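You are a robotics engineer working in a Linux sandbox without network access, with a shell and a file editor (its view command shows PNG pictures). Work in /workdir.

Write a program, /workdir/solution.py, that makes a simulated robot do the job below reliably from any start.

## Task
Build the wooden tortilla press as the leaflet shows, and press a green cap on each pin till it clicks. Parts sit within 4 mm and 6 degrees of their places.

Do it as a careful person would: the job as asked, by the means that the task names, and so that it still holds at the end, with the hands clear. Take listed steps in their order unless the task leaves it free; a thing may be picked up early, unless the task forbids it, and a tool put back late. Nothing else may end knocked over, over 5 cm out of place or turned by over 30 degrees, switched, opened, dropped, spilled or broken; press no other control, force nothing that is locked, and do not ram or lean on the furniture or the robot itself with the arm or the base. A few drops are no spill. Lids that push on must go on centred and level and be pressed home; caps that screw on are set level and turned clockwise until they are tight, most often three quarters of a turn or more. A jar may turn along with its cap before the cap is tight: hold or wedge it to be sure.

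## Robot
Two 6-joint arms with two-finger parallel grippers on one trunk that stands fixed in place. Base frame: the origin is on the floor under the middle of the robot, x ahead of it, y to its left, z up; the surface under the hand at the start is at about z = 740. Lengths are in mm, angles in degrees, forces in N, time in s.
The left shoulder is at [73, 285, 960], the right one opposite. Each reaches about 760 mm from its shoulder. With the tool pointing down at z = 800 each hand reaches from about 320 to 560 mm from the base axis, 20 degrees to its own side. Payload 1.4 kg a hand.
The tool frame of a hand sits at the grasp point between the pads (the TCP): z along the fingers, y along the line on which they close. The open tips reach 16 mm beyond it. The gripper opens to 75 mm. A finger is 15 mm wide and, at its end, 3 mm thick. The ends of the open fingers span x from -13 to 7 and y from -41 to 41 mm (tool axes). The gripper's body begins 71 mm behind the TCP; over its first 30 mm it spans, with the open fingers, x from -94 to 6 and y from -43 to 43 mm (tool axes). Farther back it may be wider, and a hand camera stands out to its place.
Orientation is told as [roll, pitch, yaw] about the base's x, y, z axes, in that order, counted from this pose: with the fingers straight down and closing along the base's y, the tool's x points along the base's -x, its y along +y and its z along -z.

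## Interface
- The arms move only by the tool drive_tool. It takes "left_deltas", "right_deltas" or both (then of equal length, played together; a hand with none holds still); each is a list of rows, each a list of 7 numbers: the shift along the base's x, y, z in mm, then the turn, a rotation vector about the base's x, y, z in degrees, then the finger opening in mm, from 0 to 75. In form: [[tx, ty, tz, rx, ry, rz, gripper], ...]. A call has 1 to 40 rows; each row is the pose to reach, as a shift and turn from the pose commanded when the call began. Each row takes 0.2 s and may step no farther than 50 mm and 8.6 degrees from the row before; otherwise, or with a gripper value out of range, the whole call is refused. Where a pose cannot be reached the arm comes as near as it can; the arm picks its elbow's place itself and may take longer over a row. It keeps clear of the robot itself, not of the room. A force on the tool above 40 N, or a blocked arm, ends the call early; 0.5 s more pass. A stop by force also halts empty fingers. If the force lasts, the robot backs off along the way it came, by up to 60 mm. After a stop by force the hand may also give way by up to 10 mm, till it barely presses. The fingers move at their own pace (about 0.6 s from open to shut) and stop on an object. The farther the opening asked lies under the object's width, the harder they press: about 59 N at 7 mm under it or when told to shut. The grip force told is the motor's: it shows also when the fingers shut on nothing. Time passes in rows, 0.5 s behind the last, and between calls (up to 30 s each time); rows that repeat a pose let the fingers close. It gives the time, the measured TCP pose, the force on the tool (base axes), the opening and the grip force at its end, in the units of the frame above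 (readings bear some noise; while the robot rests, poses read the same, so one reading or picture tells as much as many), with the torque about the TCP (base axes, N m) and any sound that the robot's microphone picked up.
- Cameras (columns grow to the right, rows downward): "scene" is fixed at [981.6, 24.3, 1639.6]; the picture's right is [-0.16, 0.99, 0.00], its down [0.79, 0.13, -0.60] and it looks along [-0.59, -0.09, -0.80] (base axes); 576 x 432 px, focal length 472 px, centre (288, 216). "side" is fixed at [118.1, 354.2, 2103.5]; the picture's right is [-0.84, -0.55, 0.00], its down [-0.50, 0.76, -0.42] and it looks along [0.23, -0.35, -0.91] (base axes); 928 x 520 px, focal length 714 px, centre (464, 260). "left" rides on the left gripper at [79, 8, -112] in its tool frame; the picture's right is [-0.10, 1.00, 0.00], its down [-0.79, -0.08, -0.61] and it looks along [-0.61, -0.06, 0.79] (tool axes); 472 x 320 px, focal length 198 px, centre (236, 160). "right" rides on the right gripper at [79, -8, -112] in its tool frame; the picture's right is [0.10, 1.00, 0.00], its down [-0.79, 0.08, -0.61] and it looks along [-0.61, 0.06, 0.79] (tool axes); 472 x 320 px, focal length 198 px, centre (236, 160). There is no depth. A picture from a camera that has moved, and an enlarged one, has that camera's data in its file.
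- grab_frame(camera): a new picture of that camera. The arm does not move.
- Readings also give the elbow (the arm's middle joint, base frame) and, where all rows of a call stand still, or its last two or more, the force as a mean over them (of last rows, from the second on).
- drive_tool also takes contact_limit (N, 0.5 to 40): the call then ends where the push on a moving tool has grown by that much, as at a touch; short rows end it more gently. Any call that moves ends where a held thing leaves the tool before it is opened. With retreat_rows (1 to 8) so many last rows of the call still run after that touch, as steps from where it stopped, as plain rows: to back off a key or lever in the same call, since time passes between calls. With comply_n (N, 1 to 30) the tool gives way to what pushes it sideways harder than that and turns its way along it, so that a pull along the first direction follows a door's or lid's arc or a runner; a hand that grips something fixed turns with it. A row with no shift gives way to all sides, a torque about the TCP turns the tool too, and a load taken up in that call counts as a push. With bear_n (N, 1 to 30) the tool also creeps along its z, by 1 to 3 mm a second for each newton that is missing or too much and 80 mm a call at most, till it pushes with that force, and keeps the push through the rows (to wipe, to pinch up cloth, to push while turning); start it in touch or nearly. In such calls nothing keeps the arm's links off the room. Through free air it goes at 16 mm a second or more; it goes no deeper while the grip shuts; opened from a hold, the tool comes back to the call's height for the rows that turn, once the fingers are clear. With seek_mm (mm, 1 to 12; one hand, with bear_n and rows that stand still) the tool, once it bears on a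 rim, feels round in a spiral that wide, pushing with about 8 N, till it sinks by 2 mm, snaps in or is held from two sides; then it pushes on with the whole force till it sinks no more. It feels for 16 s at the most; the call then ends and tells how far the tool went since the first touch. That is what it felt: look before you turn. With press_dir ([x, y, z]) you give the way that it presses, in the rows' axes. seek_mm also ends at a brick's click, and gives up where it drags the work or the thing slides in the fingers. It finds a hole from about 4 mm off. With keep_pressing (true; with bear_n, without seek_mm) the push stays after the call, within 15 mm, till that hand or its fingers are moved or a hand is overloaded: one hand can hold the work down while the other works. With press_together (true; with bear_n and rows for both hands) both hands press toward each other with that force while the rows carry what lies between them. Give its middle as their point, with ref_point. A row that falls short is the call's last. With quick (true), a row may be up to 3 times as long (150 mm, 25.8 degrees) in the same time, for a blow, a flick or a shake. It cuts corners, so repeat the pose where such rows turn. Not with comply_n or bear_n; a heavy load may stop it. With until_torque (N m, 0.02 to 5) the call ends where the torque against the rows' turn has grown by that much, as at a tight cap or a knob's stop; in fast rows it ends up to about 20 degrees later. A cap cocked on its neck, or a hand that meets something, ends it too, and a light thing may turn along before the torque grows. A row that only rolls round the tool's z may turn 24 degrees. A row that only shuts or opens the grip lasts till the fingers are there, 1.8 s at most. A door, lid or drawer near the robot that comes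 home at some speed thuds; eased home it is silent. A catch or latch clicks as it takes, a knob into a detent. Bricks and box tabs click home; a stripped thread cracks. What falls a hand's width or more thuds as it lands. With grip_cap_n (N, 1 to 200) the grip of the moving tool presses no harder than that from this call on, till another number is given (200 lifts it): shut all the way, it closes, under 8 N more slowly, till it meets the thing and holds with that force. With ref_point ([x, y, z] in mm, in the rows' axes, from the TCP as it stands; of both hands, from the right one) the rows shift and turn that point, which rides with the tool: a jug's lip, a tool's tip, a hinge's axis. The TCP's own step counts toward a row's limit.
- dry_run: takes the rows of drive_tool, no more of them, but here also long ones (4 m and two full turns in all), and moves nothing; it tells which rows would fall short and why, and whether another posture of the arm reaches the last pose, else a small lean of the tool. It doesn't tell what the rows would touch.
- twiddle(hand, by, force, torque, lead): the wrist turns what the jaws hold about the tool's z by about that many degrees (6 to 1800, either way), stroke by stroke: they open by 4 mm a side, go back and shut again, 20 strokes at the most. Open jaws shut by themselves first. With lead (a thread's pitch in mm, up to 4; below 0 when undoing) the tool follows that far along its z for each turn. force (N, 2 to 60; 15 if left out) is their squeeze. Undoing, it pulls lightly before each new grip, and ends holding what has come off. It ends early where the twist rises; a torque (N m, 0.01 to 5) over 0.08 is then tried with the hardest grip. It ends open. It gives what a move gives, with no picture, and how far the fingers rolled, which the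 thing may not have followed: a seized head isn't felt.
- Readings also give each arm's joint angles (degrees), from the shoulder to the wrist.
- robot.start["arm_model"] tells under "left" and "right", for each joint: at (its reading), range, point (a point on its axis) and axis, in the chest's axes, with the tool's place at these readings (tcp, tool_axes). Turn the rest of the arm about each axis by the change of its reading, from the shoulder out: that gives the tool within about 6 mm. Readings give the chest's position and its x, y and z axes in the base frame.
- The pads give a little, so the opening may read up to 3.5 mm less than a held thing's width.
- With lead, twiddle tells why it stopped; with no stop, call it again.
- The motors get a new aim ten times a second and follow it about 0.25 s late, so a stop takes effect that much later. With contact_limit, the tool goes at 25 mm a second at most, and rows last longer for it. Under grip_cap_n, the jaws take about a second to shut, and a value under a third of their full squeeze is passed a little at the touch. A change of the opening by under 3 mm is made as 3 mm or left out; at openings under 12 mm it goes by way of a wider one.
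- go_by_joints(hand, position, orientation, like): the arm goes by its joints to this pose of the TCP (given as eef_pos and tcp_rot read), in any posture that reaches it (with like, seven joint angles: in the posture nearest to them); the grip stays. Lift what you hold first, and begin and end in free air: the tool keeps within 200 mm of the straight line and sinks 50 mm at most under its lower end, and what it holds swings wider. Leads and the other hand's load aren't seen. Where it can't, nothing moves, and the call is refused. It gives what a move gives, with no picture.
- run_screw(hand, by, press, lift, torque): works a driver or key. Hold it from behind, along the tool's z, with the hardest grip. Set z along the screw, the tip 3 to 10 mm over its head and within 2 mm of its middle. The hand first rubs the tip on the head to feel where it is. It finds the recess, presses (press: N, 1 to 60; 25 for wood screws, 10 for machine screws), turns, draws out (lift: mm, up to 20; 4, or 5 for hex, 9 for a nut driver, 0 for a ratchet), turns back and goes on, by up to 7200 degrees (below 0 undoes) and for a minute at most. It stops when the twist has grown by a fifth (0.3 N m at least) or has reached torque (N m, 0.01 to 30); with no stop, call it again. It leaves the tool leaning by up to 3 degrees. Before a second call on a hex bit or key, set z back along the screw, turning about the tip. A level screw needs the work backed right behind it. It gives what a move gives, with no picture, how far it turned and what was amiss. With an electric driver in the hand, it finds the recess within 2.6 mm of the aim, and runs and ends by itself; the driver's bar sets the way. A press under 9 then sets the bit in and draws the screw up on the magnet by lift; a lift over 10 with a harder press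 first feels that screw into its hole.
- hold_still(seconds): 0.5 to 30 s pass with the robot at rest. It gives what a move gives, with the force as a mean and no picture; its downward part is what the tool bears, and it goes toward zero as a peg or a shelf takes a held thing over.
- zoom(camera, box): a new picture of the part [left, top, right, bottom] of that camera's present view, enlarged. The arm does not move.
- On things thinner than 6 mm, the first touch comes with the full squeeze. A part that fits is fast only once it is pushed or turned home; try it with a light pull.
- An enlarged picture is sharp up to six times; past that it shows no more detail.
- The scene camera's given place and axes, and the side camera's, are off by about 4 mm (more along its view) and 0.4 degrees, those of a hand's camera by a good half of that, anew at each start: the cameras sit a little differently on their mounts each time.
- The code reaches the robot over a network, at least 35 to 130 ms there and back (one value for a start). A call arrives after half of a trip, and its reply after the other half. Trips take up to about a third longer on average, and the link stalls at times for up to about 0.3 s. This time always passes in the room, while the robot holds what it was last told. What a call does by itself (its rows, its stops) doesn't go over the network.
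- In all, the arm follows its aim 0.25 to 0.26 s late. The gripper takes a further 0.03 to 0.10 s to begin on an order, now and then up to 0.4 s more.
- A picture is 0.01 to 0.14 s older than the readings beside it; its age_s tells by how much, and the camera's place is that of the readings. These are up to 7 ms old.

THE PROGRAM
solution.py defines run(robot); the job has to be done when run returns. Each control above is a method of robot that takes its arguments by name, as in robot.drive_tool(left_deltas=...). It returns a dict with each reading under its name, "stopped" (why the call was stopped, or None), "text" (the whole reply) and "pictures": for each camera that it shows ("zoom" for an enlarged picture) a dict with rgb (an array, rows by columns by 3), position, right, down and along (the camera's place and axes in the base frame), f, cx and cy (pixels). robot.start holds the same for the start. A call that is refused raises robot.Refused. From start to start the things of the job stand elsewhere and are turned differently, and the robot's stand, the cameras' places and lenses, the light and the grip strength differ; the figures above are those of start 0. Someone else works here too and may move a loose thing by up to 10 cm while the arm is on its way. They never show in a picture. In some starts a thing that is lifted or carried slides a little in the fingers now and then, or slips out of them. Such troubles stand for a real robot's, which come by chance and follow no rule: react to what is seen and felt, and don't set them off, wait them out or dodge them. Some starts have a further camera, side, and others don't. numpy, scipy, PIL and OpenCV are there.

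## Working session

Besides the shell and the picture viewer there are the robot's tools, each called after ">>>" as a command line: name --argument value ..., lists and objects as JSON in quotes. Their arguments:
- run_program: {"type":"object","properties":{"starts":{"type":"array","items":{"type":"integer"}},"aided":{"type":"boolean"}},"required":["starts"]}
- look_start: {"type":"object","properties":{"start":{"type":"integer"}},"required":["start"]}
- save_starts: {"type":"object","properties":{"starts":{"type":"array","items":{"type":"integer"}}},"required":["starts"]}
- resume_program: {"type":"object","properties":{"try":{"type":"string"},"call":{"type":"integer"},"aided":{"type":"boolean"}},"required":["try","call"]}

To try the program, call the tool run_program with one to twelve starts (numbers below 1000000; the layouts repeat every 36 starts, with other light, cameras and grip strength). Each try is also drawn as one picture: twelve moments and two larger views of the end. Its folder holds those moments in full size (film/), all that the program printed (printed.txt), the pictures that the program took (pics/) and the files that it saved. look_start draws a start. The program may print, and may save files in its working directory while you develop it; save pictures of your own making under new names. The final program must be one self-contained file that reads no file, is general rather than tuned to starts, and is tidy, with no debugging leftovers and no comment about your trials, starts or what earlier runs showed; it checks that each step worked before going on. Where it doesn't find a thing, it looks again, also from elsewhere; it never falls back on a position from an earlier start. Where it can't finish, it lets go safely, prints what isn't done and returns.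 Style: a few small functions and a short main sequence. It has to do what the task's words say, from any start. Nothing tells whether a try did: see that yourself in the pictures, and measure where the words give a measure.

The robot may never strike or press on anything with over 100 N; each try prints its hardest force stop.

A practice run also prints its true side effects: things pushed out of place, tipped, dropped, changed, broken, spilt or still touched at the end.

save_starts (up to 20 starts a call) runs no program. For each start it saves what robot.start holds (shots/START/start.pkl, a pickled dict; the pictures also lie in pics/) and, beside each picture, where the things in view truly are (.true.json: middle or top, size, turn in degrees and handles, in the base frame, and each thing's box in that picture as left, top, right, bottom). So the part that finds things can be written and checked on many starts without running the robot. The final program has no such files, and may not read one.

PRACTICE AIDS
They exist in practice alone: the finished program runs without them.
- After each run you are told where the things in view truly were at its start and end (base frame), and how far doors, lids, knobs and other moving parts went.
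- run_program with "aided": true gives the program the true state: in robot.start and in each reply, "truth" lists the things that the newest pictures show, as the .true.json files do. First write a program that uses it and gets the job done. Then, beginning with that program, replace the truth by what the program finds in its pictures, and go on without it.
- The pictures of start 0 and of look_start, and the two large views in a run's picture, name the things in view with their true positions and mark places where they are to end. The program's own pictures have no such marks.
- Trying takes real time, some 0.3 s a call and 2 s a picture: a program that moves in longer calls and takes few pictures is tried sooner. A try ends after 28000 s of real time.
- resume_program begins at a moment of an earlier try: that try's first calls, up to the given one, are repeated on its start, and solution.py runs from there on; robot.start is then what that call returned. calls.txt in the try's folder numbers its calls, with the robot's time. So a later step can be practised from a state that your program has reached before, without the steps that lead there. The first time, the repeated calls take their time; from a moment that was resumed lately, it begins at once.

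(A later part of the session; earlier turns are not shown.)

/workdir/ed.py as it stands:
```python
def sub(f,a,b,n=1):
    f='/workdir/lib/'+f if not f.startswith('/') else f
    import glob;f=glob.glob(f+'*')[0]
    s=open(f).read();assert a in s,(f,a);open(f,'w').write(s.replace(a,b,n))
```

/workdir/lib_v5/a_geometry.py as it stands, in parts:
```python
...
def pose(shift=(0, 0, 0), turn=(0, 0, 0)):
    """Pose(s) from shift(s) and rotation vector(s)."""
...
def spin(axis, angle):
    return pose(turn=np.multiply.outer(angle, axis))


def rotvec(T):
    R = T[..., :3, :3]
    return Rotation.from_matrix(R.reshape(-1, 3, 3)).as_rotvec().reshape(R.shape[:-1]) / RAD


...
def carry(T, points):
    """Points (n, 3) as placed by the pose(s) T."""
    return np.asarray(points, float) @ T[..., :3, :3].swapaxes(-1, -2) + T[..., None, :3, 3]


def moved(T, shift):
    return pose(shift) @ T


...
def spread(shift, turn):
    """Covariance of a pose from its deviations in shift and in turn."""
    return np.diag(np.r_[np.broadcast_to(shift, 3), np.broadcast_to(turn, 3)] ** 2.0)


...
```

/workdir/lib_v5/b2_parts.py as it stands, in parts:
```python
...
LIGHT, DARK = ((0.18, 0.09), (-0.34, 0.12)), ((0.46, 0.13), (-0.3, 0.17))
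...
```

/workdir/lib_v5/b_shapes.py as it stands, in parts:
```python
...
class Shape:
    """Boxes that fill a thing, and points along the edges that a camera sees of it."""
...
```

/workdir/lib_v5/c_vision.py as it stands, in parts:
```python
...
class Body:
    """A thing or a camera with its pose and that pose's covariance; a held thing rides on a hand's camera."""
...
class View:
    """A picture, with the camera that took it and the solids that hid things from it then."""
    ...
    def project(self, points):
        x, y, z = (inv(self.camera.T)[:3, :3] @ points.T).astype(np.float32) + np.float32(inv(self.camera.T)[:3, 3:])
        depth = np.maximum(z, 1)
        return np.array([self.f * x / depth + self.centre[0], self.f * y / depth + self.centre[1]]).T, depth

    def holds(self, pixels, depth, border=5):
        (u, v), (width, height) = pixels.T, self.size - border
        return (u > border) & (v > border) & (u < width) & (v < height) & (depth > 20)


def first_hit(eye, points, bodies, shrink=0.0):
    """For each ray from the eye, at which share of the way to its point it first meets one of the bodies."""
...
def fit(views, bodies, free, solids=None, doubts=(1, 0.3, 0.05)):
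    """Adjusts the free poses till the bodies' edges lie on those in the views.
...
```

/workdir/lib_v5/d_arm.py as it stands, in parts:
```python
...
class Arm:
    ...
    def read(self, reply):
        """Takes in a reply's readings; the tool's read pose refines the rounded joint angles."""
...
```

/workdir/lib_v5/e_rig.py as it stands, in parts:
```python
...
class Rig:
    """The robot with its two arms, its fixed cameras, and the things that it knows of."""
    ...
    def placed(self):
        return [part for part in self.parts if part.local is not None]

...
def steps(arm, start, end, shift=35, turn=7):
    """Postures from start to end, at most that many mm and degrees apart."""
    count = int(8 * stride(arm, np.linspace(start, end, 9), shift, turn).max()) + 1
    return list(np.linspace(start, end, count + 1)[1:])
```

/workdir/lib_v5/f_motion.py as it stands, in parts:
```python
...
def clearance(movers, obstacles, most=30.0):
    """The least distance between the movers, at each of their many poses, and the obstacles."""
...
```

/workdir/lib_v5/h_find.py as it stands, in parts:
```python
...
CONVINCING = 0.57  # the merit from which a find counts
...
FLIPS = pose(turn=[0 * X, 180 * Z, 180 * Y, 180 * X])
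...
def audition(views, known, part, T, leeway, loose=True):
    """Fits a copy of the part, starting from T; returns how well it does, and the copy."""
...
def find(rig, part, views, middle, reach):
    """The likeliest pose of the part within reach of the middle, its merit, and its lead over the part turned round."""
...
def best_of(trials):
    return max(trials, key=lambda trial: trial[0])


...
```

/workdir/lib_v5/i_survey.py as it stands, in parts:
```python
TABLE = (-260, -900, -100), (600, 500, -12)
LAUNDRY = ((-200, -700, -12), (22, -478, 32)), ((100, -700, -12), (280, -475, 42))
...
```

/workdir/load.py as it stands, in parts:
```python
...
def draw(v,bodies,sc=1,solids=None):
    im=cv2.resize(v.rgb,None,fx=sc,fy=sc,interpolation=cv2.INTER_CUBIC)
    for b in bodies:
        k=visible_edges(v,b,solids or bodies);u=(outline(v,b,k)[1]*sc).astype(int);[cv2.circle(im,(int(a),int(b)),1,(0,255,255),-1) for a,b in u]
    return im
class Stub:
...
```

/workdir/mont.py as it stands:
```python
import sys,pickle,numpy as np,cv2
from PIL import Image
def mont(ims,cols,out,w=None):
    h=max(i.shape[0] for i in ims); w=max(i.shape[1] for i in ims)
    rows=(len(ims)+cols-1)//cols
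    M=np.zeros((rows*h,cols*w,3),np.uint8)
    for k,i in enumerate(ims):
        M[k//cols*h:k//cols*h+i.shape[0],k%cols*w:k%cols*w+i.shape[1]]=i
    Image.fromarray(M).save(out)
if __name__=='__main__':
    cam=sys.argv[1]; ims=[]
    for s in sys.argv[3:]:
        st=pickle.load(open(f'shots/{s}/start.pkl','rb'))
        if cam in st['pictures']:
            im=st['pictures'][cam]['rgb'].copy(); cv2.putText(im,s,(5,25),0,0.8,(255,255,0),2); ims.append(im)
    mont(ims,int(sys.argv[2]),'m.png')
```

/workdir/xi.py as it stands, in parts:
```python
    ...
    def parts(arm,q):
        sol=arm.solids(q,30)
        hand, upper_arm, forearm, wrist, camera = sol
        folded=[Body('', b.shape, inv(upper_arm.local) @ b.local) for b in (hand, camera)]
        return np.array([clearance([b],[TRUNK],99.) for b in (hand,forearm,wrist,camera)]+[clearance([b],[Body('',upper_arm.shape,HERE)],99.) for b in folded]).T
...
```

```bash
cd /workdir && cat > vw.py <<'E'
exec(open('load.py').read())
def note(*a): pass
VR=sorted(os.path.basename(f)[:-4] for f in glob.glob('views/0*.pkl'))
NAME={'lid':'press lid','lever':'press lever','pin':'hinge pin','cap':'pin cap'}
def vworld(run):
    S,V,th=pickle.load(open(f'views/{run}.pkl','rb'));rig=Rig(Stub(0));rig.stage.local=S
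    _,rig.laundry=rig.furniture=[Body('',Shape(b,pitch=999),S) for b in([TABLE],LAUNDRY)]
    views=[View(p,Body(n,None,T,c),[Body('',Shape(b,pitch=999),t) for b,t in B]) for p,n,T,c,B in V]
    return rig,views,th
def err(p,T,th):
    c=carry(T,[p.shape.middle])[0];return min(norm(x['p']-c) for x in th if x['name']==NAME.get(p.name,p.name))
def whole(rig,p): return (carry(rig.stage.T,[(260,0,0)])[0],(100,250)) if p.name=='leaflet' else (carry(rig.stage.T,[(0,-50,0)])[0],(240,480))
if __name__=='__main__':
  for run in sys.argv[1:] or VR:
    rig,views,th=vworld(run);out=[];t0=time.time()
    for p in rig.parts:
        best,merit,lead=find(rig,p,views,*whole(rig,p));e=err(p,best.T,th)
        if merit>CONVINCING: p.local,p.cov=best.local,best.cov
        out.append(f"{p.name[:3]} {merit:.2f}"+('?'*int(lead<.11 and p.name!='cap'))+(f' BAD{e:.0f}' if e>(30 if p.name=='leaflet' else 8) else ''))
    print(run[4:],*out,round(time.time()-t0),flush=True);pickle.dump([p.local for p in rig.parts],open(f'views/w{run}.pkl','wb'))
E
cat > par2.sh <<'E'
#!/bin/bash
export OMP_NUM_THREADS=1 OPENBLAS_NUM_THREADS=1 OPENCV_FOR_THREADS_NUM=1; R=($(ls views/0*.pkl | xargs -n1 basename | sed 's/.pkl//')); h=$(( ${#R[@]} / 2 ))
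python3 $1 ${R[@]:0:$h} > /tmp/a.txt 2>&1 &  python3 $1 ${R[@]:$h} > /tmp/b.txt 2>&1; wait; cat /tmp/a.txt /tmp/b.txt
E
chmod +x par2.sh; python3 - <<'E'
from ed import sub
sub('h_f',"""            trials += [audition(views, known, part, best_of(trials)[1].T @ flip, leeway) for flip in FLIPS]
""","""            for changes in (part.slides, FLIPS):
                trials += [audition(views, known, part, best_of(trials)[1].T @ change, leeway) for change in changes]
""")
sub('b2',"""        self.rests = grounded""","""        self.slides = pose(np.outer((-0.4, -0.2, 0.2, 0.4), shape.half * (shape.half == shape.half.max())))
        self.rests = grounded""")
E
./par2.sh vw.py
```

```text
Still running in the background as job /tmp/bash_jobs.1000/e00a8cce6bf0 (pid 12027).
```

```bash
cat /tmp/bash_jobs.1000/e00a8cce6bf0/stdout | cut -c1-200
```

```text
start42 lea 0.84 lid 0.86 lev 0.81? pin 0.70 pin 0.69 cap 0.77 cap 0.75 tal 0.92 tal 0.90 sho 0.88 sho 0.84 51
start43 lea 0.84 lid 1.00 lev 0.86? pin 0.80 pin 0.78 cap 0.81 cap 0.79 tal 0.97 tal 0.89 sho 0.97 sho 0.87 51
start45 lea 0.83 lid 0.97 lev 1.00 pin 0.76 pin 0.74 cap 0.82 cap 0.80 tal 0.91 tal 0.80 sho 0.95 sho 0.94 52
start47 lea 0.85 lid 0.90 lev 0.87? pin 0.74 pin 0.73 cap 0.81 cap 0.79 tal 0.94 tal 0.90 sho 0.95 sho 0.76 49
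start75 lea 0.83 lid 1.00 lev 1.02 pin 0.77 pin 0.75 cap 0.78 cap 0.73 tal 0.97 tal 0.58 BAD14 sho 0.93 sho 0.79 53
start77 lea 0.77 lid 0.78 lev 0.99 pin 0.73 pin 0.69 cap 0.79 cap 0.78 tal 0.97 tal 0.90 sho 0.74 sho 0.73 54
start111 lea 0.85 lid 0.97 lev 0.90? pin 0.78 pin 0.77 cap 0.82 cap 0.80 tal 0.87 tal 0.65 BAD25 sho 0.93 sho 0.87 54
start73 lea 0.81 lid 0.75 lev 0.92 pin 0.71 pin 0.64 cap 0.83 cap 0.82 tal 0.94 tal 0.91 sho 0.81 sho 0.69 53
start74 lea 0.86 lid 0.92 lev 0.83 pin 0.79 pin 0.79 cap 0.86 cap 0.86 tal 0.95 tal 0.94 sho 0.96 sho 0.86 55
start76 lea 0.86 lid 0.97 lev 1.02 pin 0.76 pin 0.74 cap 0.81 cap 0.73 tal 0.94 tal 0.93 sho 0.92 sho 0.92 56
start79 lea 0.85 lid 0.97 lev 0.86? pin 0.74 pin 0.70 cap 0.78 cap 0.77 tal 0.95 tal 0.94 sho 0.93 sho 0.89 59
start80 lea 0.85 lid 0.84 lev 0.85? pin 0.76 pin 0.75 cap 0.80 cap 0.77 tal 0.88 tal 0.86 sho 0.87 sho 0.86 55
start82 lea 0.87 lid 0.94 lev 0.98 pin 0.75 pin 0.73 cap 0.80 cap 0.79 tal 0.96 tal 0.62 sho 0.88 sho 0.93 55
start84 lea 0.67 lid 0.66 lev 0.79? pin 0.75 pin 0.74 cap 0.80 cap 0.80 tal 0.95 tal 0.90 sho 0.94 sho 0.90 53
start85 lea 0.84 lid 0.93 lev 1.00 pin 0.77 pin 0.77 cap 0.80 cap 0.77 tal 0.98 tal 0.87 sho 0.93 sho 0.91 51
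start86 lea 0.84 lid 0.92 lev 1.00 pin 0.72 pin 0.73 cap 0.80 cap 0.79 tal 0.90 tal 0.81 sho 0.95 sho 0.71 52
start87 lea 0.77? lid 0.15 BAD47 lev 0.75? pin 0.77 pin 0.74 cap 0.79 cap 0.78 tal 0.93 tal 0.88 sho 0.96 sho 0.90 60
start89 lea 0.70 lid 0.77 lev 0.93? pin 0.73 pin 0.72 cap 0.75 cap 0.69 tal 0.95 tal 0.83 sho 0.75 sho 0.75 50
start18 lea 0.84 lid 0.82 lev 0.93 pin 0.74 pin 0.73 cap 0.79 cap 0.81 tal 0.96 tal 0.86 sho 0.90 sho 0.76 51
start19 lea 0.85 lid 0.97 lev 1.00 pin 0.75 pin 0.72 cap 0.80 cap 0.79 tal 0.93 tal 0.79 sho 0.88 sho 0.78 50
start20 lea 0.85 lid 0.85 lev 0.77? pin 0.78 pin 0.77 cap 0.82 cap 0.81 tal 0.97 tal 0.92 sho 0.85 sho 0.77 53
start21 lea 0.85 lid 0.95 lev 0.71? pin 0.76 pin 0.75 cap 0.78 cap 0.80 tal 0.95 tal 0.88 sho 0.89 sho 0.84 59
start22 lea 0.85 lid 0.71 lev 0.23 BAD195 pin 0.79 pin 0.74 cap 0.81 cap 0.80 tal 0.97 tal 0.85 sho 0.92 sho 0.86 62
start23 lea 0.84 lid 0.92 lev 1.00 pin 0.77 pin 0.77 cap 0.82 cap 0.74 tal 0.98 tal 0.85 sho 0.93 sho 0.92 53
start24 lea 0.86 lid 0.63 lev 0.71? BAD18 pin 0.78 pin 0.77 cap 0.81 cap 0.81 tal 0.84 tal 0.81 sho 0.88 sho 0.80 53
start25 lea 0.85 lid 0.78 lev 0.82? pin 0.77 pin 0.76 cap 0.78 cap 0.80 tal 0.95 tal 0.82 sho 0.93 sho 0.65 BAD107 54
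start54 lea 0.85 lid 0.98 lev 0.89? pin 0.78 pin 0.76 cap 0.67 cap 0.65 tal 0.95 tal 0.93 sho 0.90 sho 0.84 58
start55 lea 0.83 lid 0.91 lev 0.99 pin 0.80 pin 0.79 cap 0.80 cap 0.78 tal 0.94 tal 0.94 sho 0.96 sho 0.95 56
start57 lea 0.83 lid 0.96 lev 1.01 pin 0.75 pin 0.73 cap 0.81 cap 0.78 tal 0.97 tal 0.94 sho 0.95 sho 0.94 56
start58 lea 0.85 lid 0.73 lev 0.87? pin 0.73 pin 0.67 cap 0.77 cap 0.77 tal 0.93 tal 0.90 sho 0.90 sho 0.82 50
start59 lea 0.80 lid 0.95 lev 1.01 pin 0.76 pin 0.74 cap 0.83 cap 0.82 tal 0.96 tal 0.90 sho 0.94 sho 0.89 51
start61 lea 0.78 lid 0.92 lev 0.80? pin 0.77 pin 0.76 cap 0.81 cap 0.79 tal 0.88 tal 0.88 sho 0.88 sho 0.61 BAD125 53
```

```bash
cd /workdir && cat > t56.py <<'E'
exec(open('vw.py').read().split("if __name__")[0])
def truthfit(rig,views,p,t,known):
    best=[]
    for rest in p.rests:
      for yaw in (0,90,180,270):
        T=spin(Z,t['yaw']+yaw)@rest;c=carry(T,[p.shape.middle])[0]
        T=moved(T,t['p']-c)
        if abs(T[2,3]+ (carry(pose(turn=rotvec(T)),p.shape.skin)[:,2].min())-752)>16: continue
        best.append(audition(views,known,p,T,spread(4,6),loose=False))
    return best_of(best)
for spec in sys.argv[1:]:
    run,k=spec.split(':');k=int(k);rig,views,th=vworld(run)
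    for p,l in zip(rig.parts[:k],pickle.load(open(f'views/w{run}.pkl','rb'))): p.local=l
    p=rig.parts[k];known=[rig.stage]+rig.placed()
    t=max((x for x in th if x['name']==NAME.get(p.name,p.name)),key=lambda x:min([999]+[norm(x['p']-q.T[:3,3]) for q in rig.placed() if q.name==p.name]))
    m,good=truthfit(rig,views,p,t,known);print(run,p.name,t['p']-rig.stage.T[:3,3],t['yaw'],t['tilt'],'fit',round(m,2),round(err(p,good.T,th),1),'clear',clearance([Body('',p.shape,good.T[None])],known),good.T[:3,2])
    ims=[]
    for v in views:
        u,d=v.project(good.T[None,:3,3])
        if v.holds(u,d,10)[0]:
            im=draw(v,[good],1,known+[good]);u=(u[0]).astype(int);im=np.pad(im,((200,200),(200,200),(0,0)));ims.append(im[u[1]+80:u[1]+320,u[0]+80:u[0]+320])
    ims=(ims+[ims[0]*0]*12)[:6];globals().setdefault('rows',[]).append(np.hstack(ims))
cv2.imwrite('m.png',np.vstack(rows)[...,::-1])
E
python3 t56.py 029_start87:1 031_start22:2 031_start24:2 026_start75:8 029_start111:8
```

```text
029_start87 lid [  2. 311.  23.] -132.0 0 fit 0.59 5.0 clear [-6.] [-0.01 -0.01  1.  ]
031_start22 lever [-200.   69.   12.] 96.0 0 fit 0.75 3.1 clear [-4.5] [0.02 0.01 1.  ]
031_start24 lever [-196.   36.   12.] 77.0 0 fit 0.68 0.8 clear [-1.29] [-0.    0.01  1.  ]
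026_start75 tall post [  34. -451.   15.] -42.0 64 fit 0.48 15.4 clear [10.77] [ 0.62  0.78 -0.05]
029_start111 tall post [  35. -451.   15.] -42.0 64 fit 0.54 6.5 clear [9.13] [ 0.6   0.77 -0.22]
```

View /workdir/m.png

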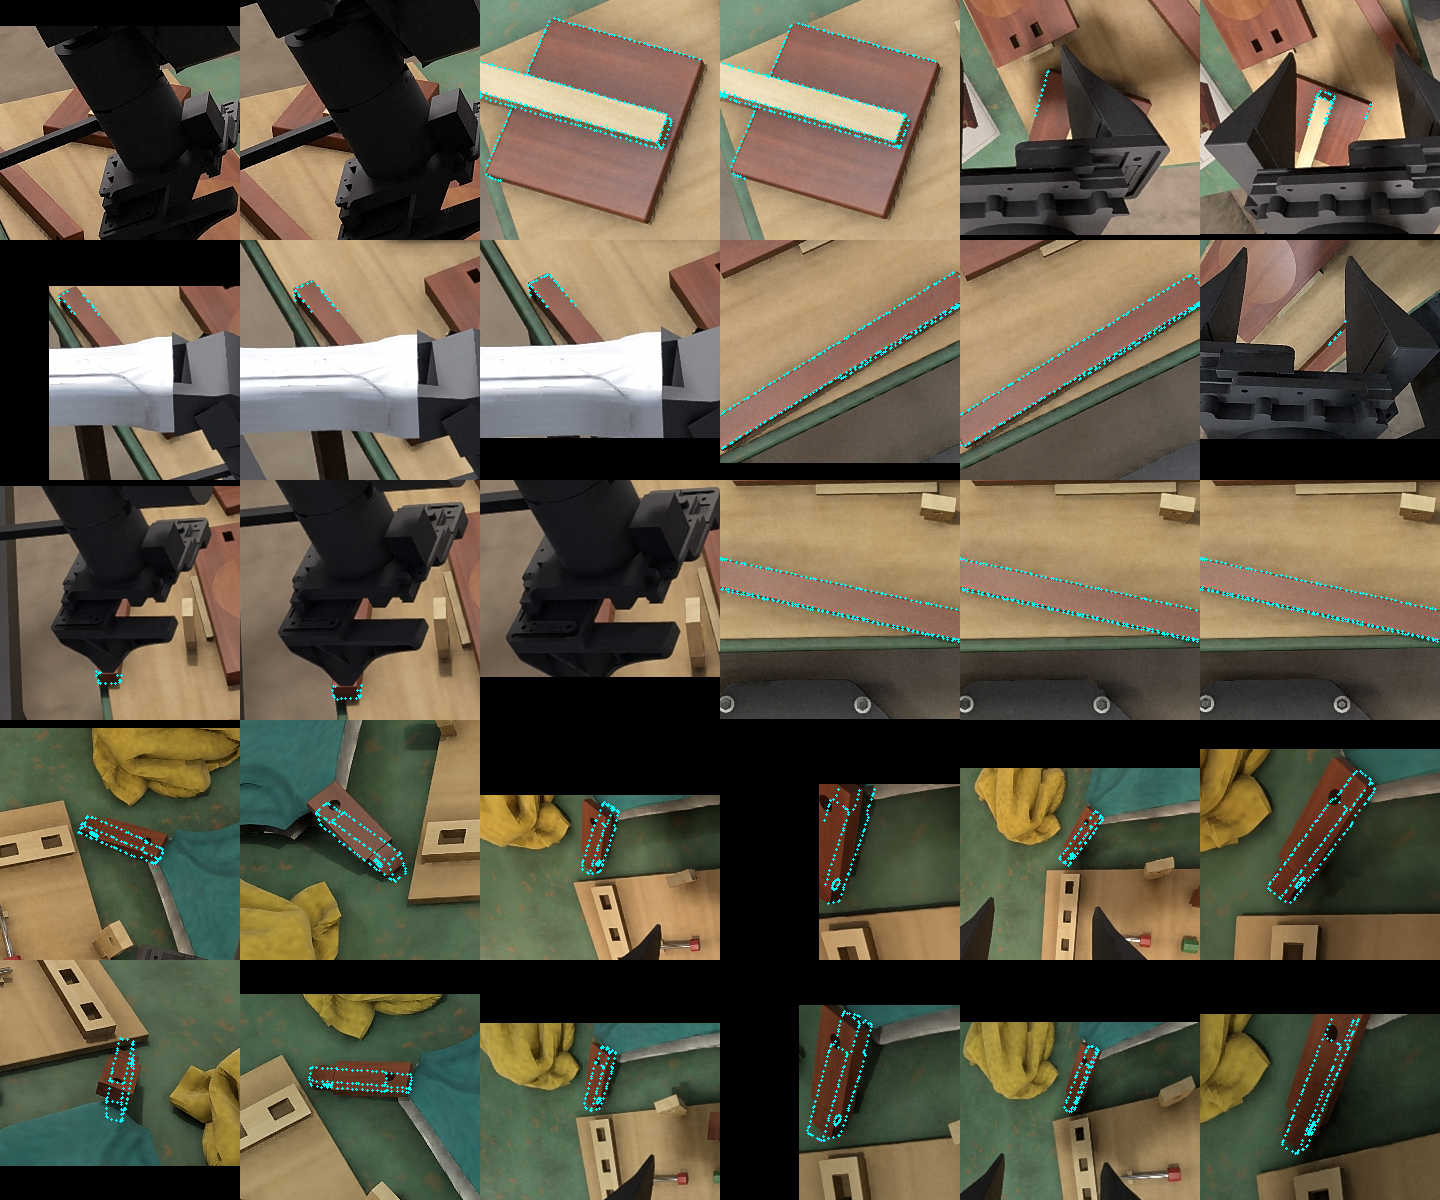

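```bash
cd /workdir && cat > t57.py <<'E'
exec(open('vw.py').read().split("if __name__")[0])
import collections
H=collections.defaultdict(list)
for run in VR:
    rig,views,th=vworld(run)
    for p,l in zip(rig.parts,pickle.load(open(f'views/w{run}.pkl','rb'))): p.local=l
    for p in rig.placed():
        if err(p,p.T,th)>6: continue
        known=[rig.stage]+[q for q in rig.placed() if q is not p];core=carry(p.T,p.shape.core)
        for v in views:
            px,d=v.project(core);seen=v.holds(px,d)&(first_hit(v.camera.T[:3,3],core,known+v.blockers,1)>1)
            logs=np.log(v.image[tuple(px[seen,::-1].astype(int).T)]+12);H[p.name].extend(np.c_[logs[:,0]-logs[:,1],logs[:,2]-logs[:,1]])
for k,h in H.items():
    h=np.array(h);print(k,len(h),np.percentile(h,[5,16,50,84,95],axis=0).T.round(2).tolist(),np.corrcoef(h.T)[0,1].round(2))
E
python3 t57.py
```

```text
lid 1850 [[0.12, 0.28, 0.36, 0.43, 0.46], [-0.31, -0.25, -0.19, -0.13, -0.09]] -0.3
lever 1899 [[0.26, 0.3, 0.37, 0.47, 0.53], [-0.36, -0.26, -0.18, -0.11, -0.08]] -0.89
pin 4699 [[0.46, 0.59, 0.74, 0.85, 0.92], [-0.27, -0.18, -0.11, -0.05, -0.01]] -0.44
cap 4630 [[-0.42, -0.38, -0.31, -0.22, -0.15], [-0.51, -0.43, -0.36, -0.28, -0.21]] 0.17
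tall post 3375 [[0.33, 0.4, 0.49, 0.58, 0.63], [-0.51, -0.46, -0.35, -0.22, -0.16]] -0.73
short post 3719 [[0.06, 0.09, 0.14, 0.21, 0.25], [-0.47, -0.42, -0.3, -0.23, -0.19]] -0.88
```

```bash
cd /workdir && python3 - <<'E'
from ed import sub
sub('h_f',"""        scores[np.ix_(alike, np.abs(steps - steps[place]).max(1) <= 2)] = -1
""","""        near = (np.abs((places - places[place]) @ T[:3, :3]) < 2.2 * size + 0.15 * shape.half).all(1)
        scores[np.ix_(alike, near)] = -1
""")
sub('h_f',"""spread((size, size, 2), (2, 2, 8))""","""spread((size, size, 1), (1, 1, 8))""")
sub('h_f',"""best_of(trials)[0] < CONVINCING):
            guesses""","""best_of(trials)[0] < CERTAIN):
            guesses""")
sub('h_f',"""CONVINCING = 0.57  # the merit from which a find counts
""","""CONVINCING, CERTAIN = 0.57, 0.7  # the merits from which a find counts, and from which it needs no second look
""")
sub('h_f',"merit < 0.7\n","merit < CERTAIN\n")
sub('b2',"40 if radius < 20 else 12","40 if radius < 60 else 12")
sub('b2',"LIGHT, DARK = ((0.18, 0.09), (-0.34, 0.12))","LIGHT, DARK = ((0.18, 0.12), (-0.34, 0.15))")
E
export OMP_NUM_THREADS=1 OPENBLAS_NUM_THREADS=1 OPENCV_FOR_THREADS_NUM=1
python3 vw.py 031_start25 036_start61 026_start75 029_start111 029_start87 > /tmp/a.txt 2>&1 & python3 vw.py 031_start22 031_start24 029_start82 029_start73 029_start84 > /tmp/b.txt 2>&1; wait; cat /tmp/a.txt /tmp/b.txt; ls runs/*/pics/000_side.png | wc -l; ls runs | wc -l
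```

```text
start25 lea 0.85 lid 0.78 lev 0.82? pin 0.77 pin 0.76 cap 0.79 cap 0.80 tal 0.95 tal 0.82 sho 0.93 sho 0.64 BAD120 81
start61 lea 0.78 lid 0.92 lev 0.80? pin 0.77 pin 0.77 cap 0.81 cap 0.80 tal 0.88 tal 0.88 sho 0.92 sho 0.90 70
start75 lea 0.83 lid 1.00 lev 1.02 pin 0.77 pin 0.75 cap 0.77 cap 0.73 tal 0.97 tal 0.88 sho 0.93 sho 0.79 81
start111 lea 0.85 lid 0.97 lev 0.90? pin 0.78 pin 0.77 cap 0.82 cap 0.80 tal 0.87 tal 0.98 sho 0.93 sho 0.87 78
start87 lea 0.77 lid 0.15 BAD47 lev 0.75? pin 0.77 pin 0.74 cap 0.80 cap 0.78 tal 0.93 tal 0.88 sho 0.96 sho 0.90 73
start22 lea 0.85 lid 0.70 lev 0.50? BAD559 pin 0.78 pin 0.74 cap 0.81 cap 0.80 tal 0.97 tal 0.85 sho 0.92 sho 0.87 79
start24 lea 0.86 lid 0.64 lev 0.76 BAD19 pin 0.78 pin 0.77 cap 0.81 cap 0.81 tal 0.84 tal 0.81 sho 0.88 sho 0.80 79
start82 lea 0.87 lid 0.94 lev 0.98 pin 0.75 pin 0.73 cap 0.79 cap 0.79 tal 0.97 tal 0.92 sho 0.92 sho 0.89 65
start73 lea 0.81 lid 0.75 lev 0.92 pin 0.71 pin 0.65 cap 0.83 cap 0.81 tal 0.95 tal 0.91 sho 0.87 sho 0.77 73
start84 lea 0.67 lid 0.67 lev 0.79? pin 0.75 pin 0.74 cap 0.80 cap 0.79 tal 0.95 tal 0.89 sho 0.97 sho 0.91 77
84
92
```

```bash
cd /workdir && for r in runs/*; do [ -f $r/pics/000_side.png ] || echo -n "$(basename $r):$(ls $r/pics | grep -c side) "; done; echo; for s in shots/*; do [ -f $s/pics/000_side.png ] || echo -n "$s "; done; cat > t58.py <<'E'
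exec(open('vw.py').read().split("if __name__")[0])
exec(open('t56.py').read().split('\n',1)[1].split("for spec")[0])
rows=[]
for spec in sys.argv[1:]:
    run,k=spec.split(':');k=int(k);rig,views,th=vworld(run)
    for p,l in zip(rig.parts[:k],pickle.load(open(f'views/w{run}.pkl','rb'))): p.local=l
    p=rig.parts[k];known=[rig.stage]+rig.placed()
    t=max((x for x in th if x['name']==NAME.get(p.name,p.name)),key=lambda x:min([999]+[norm(x['p']-q.T[:3,3]) for q in rig.placed() if q.name==p.name]))
    m,good=truthfit(rig,views[3:6],p,t,known)
    good.local=moved(good.T,(t['p']-carry(good.T,[p.shape.middle])[0]));good.cov=spread(0.01,0.01)
    f=fit(views,[good],[good],known+[good],(0.05,));ims=[]
    for i,v in enumerate(views):
        if (v,good) in f:
            a=f[v,good];s=fit([v],[rig.stage],[good],known+[good],(0.05,)).get((v,rig.stage),np.zeros(1));print(i,v.camera.name,len(a),round(float(a.mean()),2),'stage',len(s),round(float(s.mean()),2),np.sqrt(np.diag(v.camera.cov)))
            if i>5: ims.append(cv2.resize(draw(v,[good,rig.stage],2,known+[good]),(472,320),interpolation=cv2.INTER_AREA))
    ims=(ims[-6:]+[ims[0]*0]*12)[:6];rows+=[np.hstack(ims[:3]),np.hstack(ims[3:])]
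cv2.imwrite('m.png',np.vstack(rows)[...,::-1])
E
python3 t58.py 029_start87:1 031_start22:2
```

```text
018_start40:0 019_start40:0 020_start40:0 021_start40:0 025_start36:0 027_start47:0 028_start47:0 030_start80:0 
3 side 39 0.72 stage 1249 0.86 [1.03 1.44 0.34 0.07 0.05 0.02]
4 side 333 0.57 stage 1431 0.86 [1.03 1.44 0.34 0.07 0.05 0.02]
5 side 321 0.6 stage 1150 0.87 [1.03 1.44 0.34 0.07 0.05 0.02]
16 left 19 0.77 stage 469 0.84 [0.51 0.7  0.38 0.12 0.08 0.06]
17 left 14 0.38 stage 591 0.86 [0.51 0.7  0.38 0.12 0.08 0.06]
18 left 62 0.75 stage 357 0.84 [0.57 0.63 0.37 0.1  0.09 0.06]
19 left 23 0.83 stage 431 0.86 [0.57 0.63 0.37 0.1  0.09 0.06]
20 left 229 0.65 stage 100 0.8 [1.23 1.24 0.78 0.2  0.18 0.12]
21 left 389 0.56 stage 80 0.89 [1.23 1.24 0.78 0.2  0.18 0.12]
22 left 116 0.74 stage 312 0.84 [0.56 0.56 0.37 0.1  0.1  0.06]
23 left 12 0.5 stage 374 0.84 [0.56 0.56 0.37 0.1  0.1  0.06]
0 scene 39 0.68 stage 643 0.84 [1.98 2.08 1.12 0.06 0.06 0.05]
1 scene 51 0.67 stage 710 0.84 [1.98 2.08 1.12 0.06 0.06 0.05]
2 scene 50 0.66 stage 496 0.8 [1.98 2.08 1.12 0.06 0.06 0.05]
3 side 107 0.84 stage 1269 0.86 [1.2  1.58 0.35 0.08 0.06 0.02]
4 side 260 0.85 stage 1415 0.86 [1.2  1.58 0.35 0.08 0.06 0.02]
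5 side 246 0.85 stage 1161 0.86 [1.2  1.58 0.35 0.08 0.06 0.02]
6 right 13 0.86 stage 475 0.84 [0.45 0.63 0.29 0.12 0.08 0.06]
8 right 61 0.82 stage 551 0.87 [0.36 0.48 0.32 0.08 0.06 0.05]
9 right 76 0.61 stage 448 0.88 [0.36 0.48 0.32 0.08 0.06 0.05]
12 right 6 0.56 stage 249 0.89 [0.63 0.88 0.53 0.14 0.11 0.08]
14 right 29 0.64 stage 370 0.85 [0.47 0.56 0.29 0.09 0.08 0.06]
16 left 139 0.36 stage 380 0.77 [0.6  0.71 0.34 0.13 0.1  0.06]
18 left 124 0.75 stage 319 0.85 [0.58 0.74 0.39 0.12 0.09 0.07]
19 left 189 0.59 stage 353 0.86 [0.58 0.74 0.39 0.12 0.09 0.07]
20 left 80 0.28 stage 77 0.86 [1.04 1.15 0.73 0.19 0.15 0.11]ls: cannot access 'runs/018_start40/pics': No such file or directory
ls: cannot access 'runs/020_start40/pics': No such file or directory
```

View /workdir/m.png

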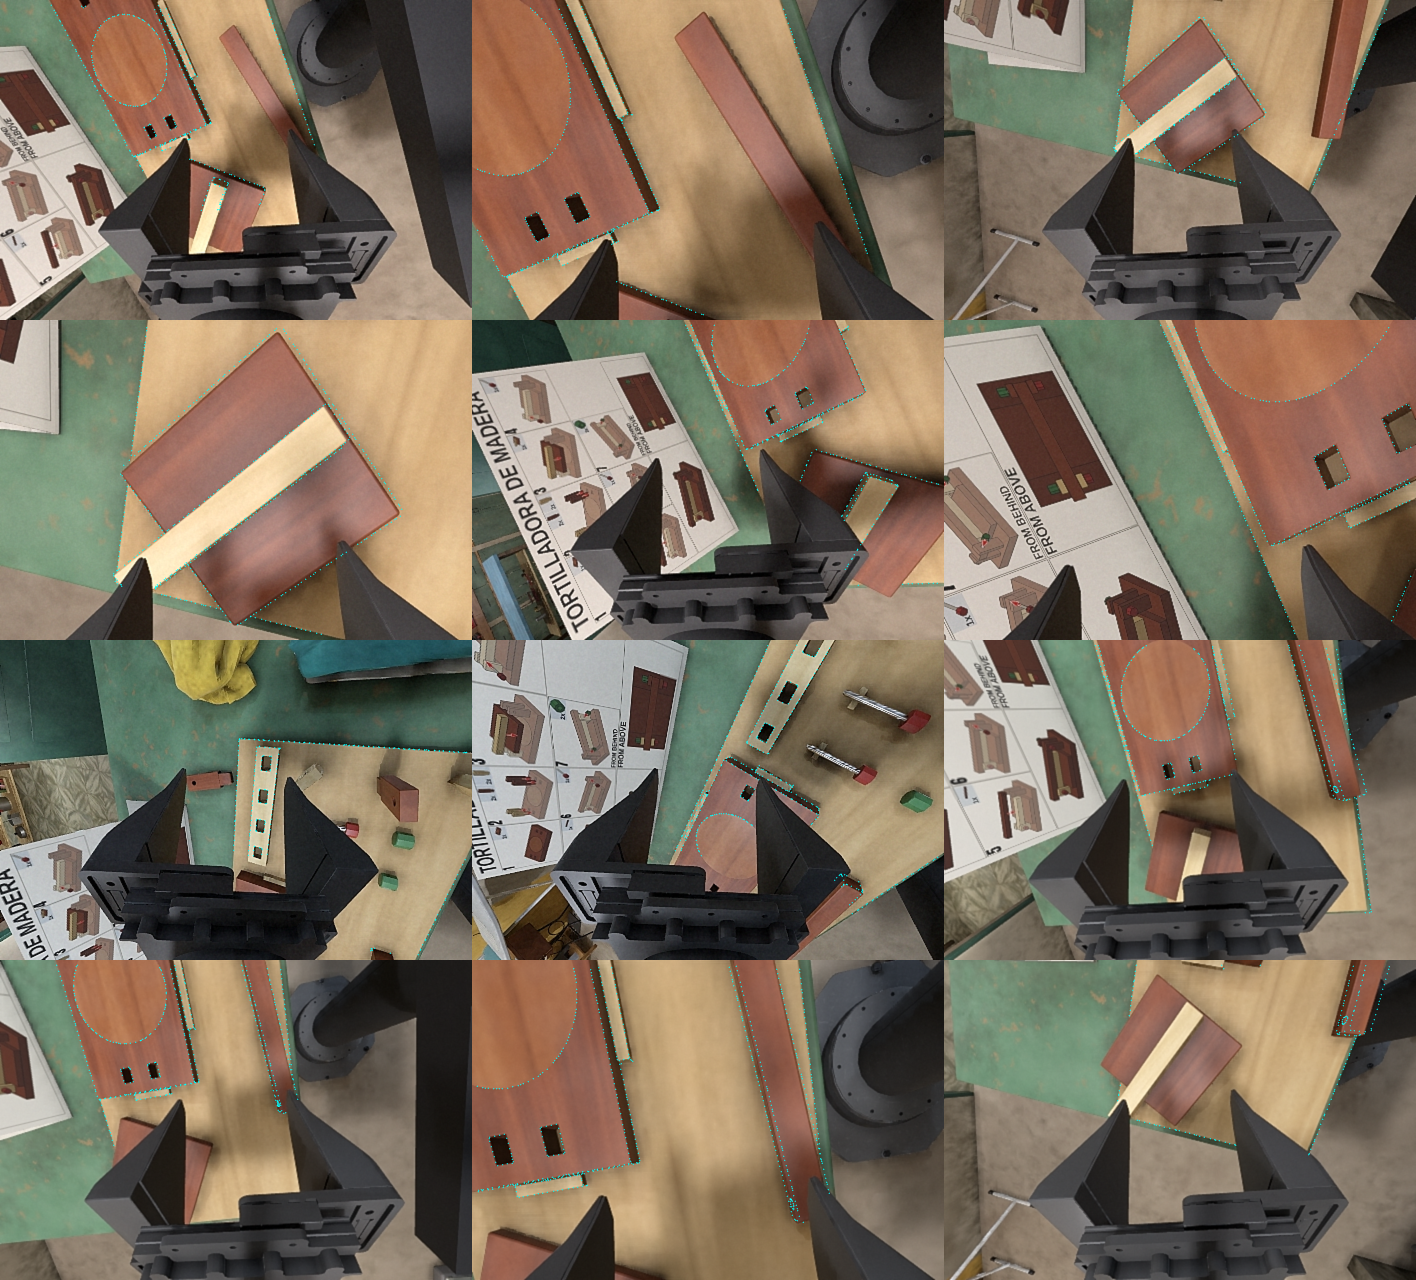

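```bash
cd /workdir && cat > t59.py <<'E'
exec(open('vw.py').read().split("if __name__")[0])
run,k=sys.argv[1].split(':');k=int(k);rig,views,th=vworld(run)
for p,l in zip(rig.parts[:k],pickle.load(open(f'views/w{run}.pkl','rb'))): p.local=l
p=rig.parts[k];known=[rig.stage]+rig.placed();_a=audition
print(rotvec(rig.stage.T),[(x['p'],x['yaw']) for x in th if x['name'] in(NAME.get(p.name,p.name),'press bed','tortilla press work board')])
def audition(views,known,part,T,leeway,loose=True):
    m,t=_a(views,known,part,T,leeway,loose);m2,t2=_a(views,known,part,T,leeway,False)
    f=fit(views,[t2],[t2],known+[t2],(0.05,))
    print(carry(T,[p.shape.middle])[0],rotvec(T).round(),'->',carry(t.T,[p.shape.middle])[0],rotvec(t.T).round(1),round(m,2),round(m2,2),clearance([Body('',p.shape,t.T[None])],known),[round(float(a.mean()),1) for a in f.values() if len(a)>100]);return m,t
find(rig,p,views,*whole(rig,p))
E
python3 t59.py 029_start87:1 | head -14;python3 t59.py 031_start22:2 | head -14;python3 t59.py 031_start24:2 | head -22
```

```text
[0.   0.   0.11] [(array([498.66, 269.7 , 775.  ]), -132.0), (array([431.66, -41.3 , 753.  ]), -90.0), (array([496.66, -41.3 , 766.  ]), -90.0)]
[499.76 270.59 775.  ] [  0.   0. -40.] -> [499.28 270.94 770.59] [  0.6  -0.2 -41.5] 0.0 0.59 [-5.63] [0.9, 0.8, 0.8, 0.8]
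[475.76 238.59 775.  ] [  0.   0. -40.] -> [482.56 252.45 773.46] [  1.2  -0.7 -42. ] 0.0 0.37 [-4.32] [0.5, 0.5, 0.5, 0.4, 0.6]
[493.03 263.44 775.  ] [  0.   0. 138.] -> [496.28 267.62 770.91] [ -0.1  -1.7 139. ] 0.0 0.46 [-5.79] [0.6, 0.6, 0.6, 0.6]
[519.76 250.59 775.  ] [  0.   0. -40.] -> [518.03 245.13 775.73] [  0.9  -9.7 -40.2] 0.0 0.29 [-5.89] [0.4, 0.4, 0.4, 0.4]
[470.33 271.05 775.  ] [ 0.  0. 52.] -> [469.5  270.4  771.59] [ 0.3  5.5 46.8] 0.0 0.18 [-6.] [0.3, 0.3, 0.3, 0.2, 0.4]
[474.82 209.91 775.  ] [  -0.   -0. -129.] -> [478.67 215.36 775.34] [   2.5   -1.1 -130.4] 0.0 0.09 [-4.52] [0.1, 0.1, 0.2, 0.1, 0.2]
[496.75 -91.95 803.  ] [0. 0. 0.] -> [490.01 -88.07 799.05] [ 8.2 -3.1  2. ] 0.0 0.11 [-13.87] [0.4, 0.2, 0.2, 0.2, 0.2, 0.1, 0.3, 0.3, 0.4, 0.4, 0.2, 0.0, 0.2, 0.1]
[477.89  56.02 803.  ] [ 0.  0. -3.] -> [487.76  46.91 796.57] [-7.7 -5.3 -3.5] 0.0 0.17 [-13.87] [0.2, 0.2, 0.2, 0.3, 0.2, 0.3, 0.2, 0.3, 0.3]
[479.76 290.59 775.  ] [  0.   0. -40.] -> [478.51 288.64 771.88] [ -0.7  -1.6 -41.9] 0.0 0.23 [-5.54] [0.3, 0.3, 0.4, 0.3, 0.4]
[485.7  265.37 775.  ] [  -0.   -0. -178.] -> [483.92 258.14 774.35] [  -2.1    0.9 -178.2] 0.0 0.05 [-3.16] [0.1, 0.1, 0.3, 0.2, 0.2]
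[324.71 173.69 775.  ] [  -0.   -0. -170.] -> [323.57 176.98 772.62] [   9.     0.2 -169.3] 0.0 0.15 [-5.91] [0.1, 0.4, 0.3, 0.0, 0.2, 0.2, 0.2]
[497.73  51.86 803.  ] [0. 0. 7.] -> [493.16  43.12 795.9 ] [-8.4 -1.2  0.6] 0.0 0.13 [-13.96] [0.2, 0.2, 0.2, 0.3, 0.2, 0.2, 0.2, 0.4, 0.3]
[ 496.75 -109.29  775.  ] [0. 0. 0.] -> [494.84 -97.89 773.31] [ 3.8 -9.9  4.4] 0.0 0.11 [-13.95] [0.1, 0.1, 0.1, 0.3, 0.2, 0.1, 0.2, 0.2]
[0.   0.   0.04] [(array([344.58,  74.89, 764.  ]), 96.0), (array([479.58,   5.89, 753.  ]), -90.0), (array([544.58,   5.89, 766.  ]), -90.0)]
[344.61  75.89 764.  ] [0. 0. 7.] -> [344.84  76.02 761.45] [-0.7  1.2  5.8] 0.0 0.75 [-4.49] [0.8, 0.9, 0.9, 0.9, 0.8]
[340.61 111.89 764.  ] [0. 0. 7.] -> [342.05 104.39 760.53] [-0.7  1.   5.8] 0.0 0.72 [-5.24] [0.8, 0.8, 0.8]
[336.61 143.89 764.  ] [0. 0. 7.] -> [338.8  136.62 760.51] [-0.7 -0.   5.7] 0.0 0.66 [-5.26] [0.8, 0.7, 0.6, 0.7, 0.8]
[352.61   7.89 764.  ] [0. 0. 7.] -> [349.66  29.71 762.14] [-1.2  0.6  5.8] 0.0 0.47 [-4.92] [0.5, 0.6, 0.6, 0.5, 0.8]
[348.61  43.89 764.  ] [  -0.   -0. -176.] -> [346.97  55.12 761.94] [  -0.7   -1.  -174.1] 0.0 0.54 [-3.72] [0.7, 0.8, 0.8, 0.6, 0.8]
[340.61 127.89 766.  ] [-6. 90.  6.] -> [340.66 114.25 764.69] [-6.  89.4  2.8] 0.0 0.38 [-5.8] [0.7, 0.6, 0.3, 0.6, 0.5]
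[348.61  83.89 766.  ] [ 125.    4. -125.] -> [345.44  75.75 762.66] [ 126.7    5.4 -121.3] 0.0 0.44 [-5.83] [0.7, 0.7, 0.5]
[ 780.61 -284.11  752.  ] [  0.   0. -71.] -> [ 776.53 -280.71  750.82] [  0.   -0.4 -68.8] 0.46 0.46 [-1.85] [0.3, 0.4, 0.5]
[332.61  75.89 764.  ] [  -0.   -0. -169.] -> [344.62  75.99 760.84] [  -1.4   -1.9 -174. ] 0.0 0.73 [-5.98] [0.9, 0.9, 0.8]
[352.61 123.89 764.  ] [0. 0. 0.] -> [340.91 113.52 760.86] [-1.1  1.4  6. ] 0.0 0.7 [-5.87] [0.8, 0.8, 0.7, 0.8]
[328.61 115.89 764.  ] [ 0.  0. 11.] -> [340.97 114.21 761.55] [-1.7  1.1  6. ] 0.0 0.69 [-5.97] [0.8, 0.8, 0.6, 0.8]
[348.61   7.89 766.  ] [ 123.    8. -123.] -> [347.77  12.68 766.48] [ 123.1   11.3 -121.6] 0.12 0.12 [-0.97] [0.3, 0.4, 0.4, 0.3, 0.2, 0.1]
[ 724.87 -300.72  750.58] [  0.  -0. -69.] -> [ 724.76 -306.63  747.47] [  1.4  -1.5 -74.1] 0.0 0.28 [-4.4] [0.3, 0.5, 0.4]
[0.  0.  0.2] [(array([ 295.02, -110.53,  764.  ]), 77.0), (array([ 426.02, -146.53,  753.  ]), -90.0), (array([ 491.02, -146.53,  766.  ]), -90.0)]
[ 279.2  -172.53  764.  ] [  0.   0. 166.] -> [ 279.83 -176.75  764.13] [ -0.1   1.7 166.9] 0.65 0.65 [-2.75] [0.7, 0.7, 0.7, 0.7, 0.6, 0.7, 0.8]
[ 287.2  -136.53  764.  ] [  0.   0. 166.] -> [ 291.11 -128.4   763.76] [  0.    1.1 166.9] 0.71 0.71 [-2.03] [0.8, 0.8, 0.8, 0.8, 0.8, 0.8]
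[ 295.2  -104.53  764.  ] [  0.   0. 166.] -> [ 295.08 -111.28  763.89] [ -0.2   0.6 166.9] 0.68 0.68 [-1.11] [0.9, 0.9, 0.9, 0.9, 0.9]
[311.2  -44.53 764.  ] [  0.   0. -14.] -> [310.55 -45.68 764.11] [  0.3  -0.  -13.4] 0.53 0.53 [-0.6] [0.8, 0.6, 0.7, 0.5, 0.7, 0.6]
[ 279.2  -172.53  766.  ] [ 13.  89. -13.] -> [ 283.93 -164.45  765.5 ] [  8.7  91.6 -11. ] 0.0 0.65 [-4.84] [0.5, 0.5, 0.5, 0.5, 0.5, 0.7]
[ 559.2  -456.53  764.  ] [ 0.  0. 76.] -> [ 558.82 -452.86  764.95] [-2.4 -2.  76.6] 0.0 0.28 [-5.94] [0.3, 0.3, 0.3, 0.3, 0.3, 0.3]
[ 299.2  -148.53  764.  ] [  0.   0. 173.] -> [ 288.22 -140.96  763.74] [ -0.1   1.7 166.9] 0.0 0.72 [-3.01] [0.8, 0.8, 0.8, 0.8, 0.7, 0.8]
[ 283.2  -140.53  766.  ] [ 11.  90. -11.] -> [ 290.78 -129.11  765.41] [10.9 88.4 -9.9] 0.76 0.76 [-2.23] [0.8, 0.8, 0.8, 0.6, 0.7, 0.5]
[ 271.2  -204.53  764.  ] [  0.   0. 166.] -> [ 273.36 -202.6   763.81] [ -0.3   0.  166.7] 0.44 0.44 [-0.27] [0.6, 0.6, 0.6, 0.5, 0.7, 0.5, 0.7]
[ 291.2  -180.53  764.  ] [  0.   0. 173.] -> [ 280.24 -174.79  763.92] [ -0.1   2.  166.9] 0.0 0.65 [-3.43] [0.7, 0.7, 0.7, 0.7, 0.6, 0.7, 0.8]
[ 279.2  -120.53  764.  ] [ 0.  0. -6.] -> [ 275.62 -114.95  763.38] [ 1.7  0.2 -4.4] 0.0 0.33 [-4.81] [0.4, 0.4, 0.4, 0.4, 0.2]
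[ 727.2  -484.53  754.  ] [ 74.  66. -74.] -> [ 729.59 -487.93  753.52] [ 72.4  60.9 -71. ] 0.52 0.52 [-1.24] [0.4, 0.4]
[ 278.06 -183.03  764.66] [ 11.  88. -10.] -> [ 280.99 -179.73  763.74] [11.5 91.1 -7.5] 0.0 0.3 [-5.94] [0.5, 0.5, 0.5, 0.5, 0.5]
[ 284.42 -156.07  765.04] [ 11.  88. -10.] -> [ 286.15 -151.35  763.88] [ 10.2  86.9 -10.7] 0.7 0.7 [-2.76] [0.7, 0.7, 0.7, 0.6, 0.5, 0.6, 0.5]
[ 297.13 -102.16  765.79] [ 11.  88. -10.] -> [ 295.21 -111.45  764.63] [ 10.5  88.1 -10.2] 0.44 0.44 [-2.27] [0.8, 0.8, 0.8, 0.6, 0.6]
[303.49 -75.2  766.16] [ 11.  88. -10.] -> [303.2  -76.55 766.48] [11.3 88.4 -9.3] 0.36 0.36 [-2.89] [0.7, 0.7, 0.7, 0.5, 0.5]
[ 290.78 -129.11  765.41] [ 11.  88. -10.] -> [ 291.1  -129.92  765.68] [10.6 89.5 -9.5] 0.75 0.75 [-2.01] [0.7, 0.7, 0.7, 0.6, 0.7, 0.5]
[ 290.78 -129.11  765.41] [119. -15. 122.] -> [ 291.71 -125.43  765.59] [119.9 -15.1 121.6] 0.43 0.43 [-2.94] [0.7, 0.7, 0.7, 0.5, 0.5]
[ 290.78 -129.11  765.41] [-10. -91. -11.] -> [ 291.25 -129.38  765.74] [ -9.2 -89.9 -10.9] 0.0 0.74 [-3.02] [0.7, 0.7, 0.7, 0.6, 0.6, 0.5]
[ 290.78 -129.11  765.41] [-121.   13.  119.] -> [ 293.87 -116.42  765.58] [-121.3   12.8  118.5] 0.43 0.43 [-2.72] [0.8, 0.8, 0.8, 0.5, 0.5]
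```

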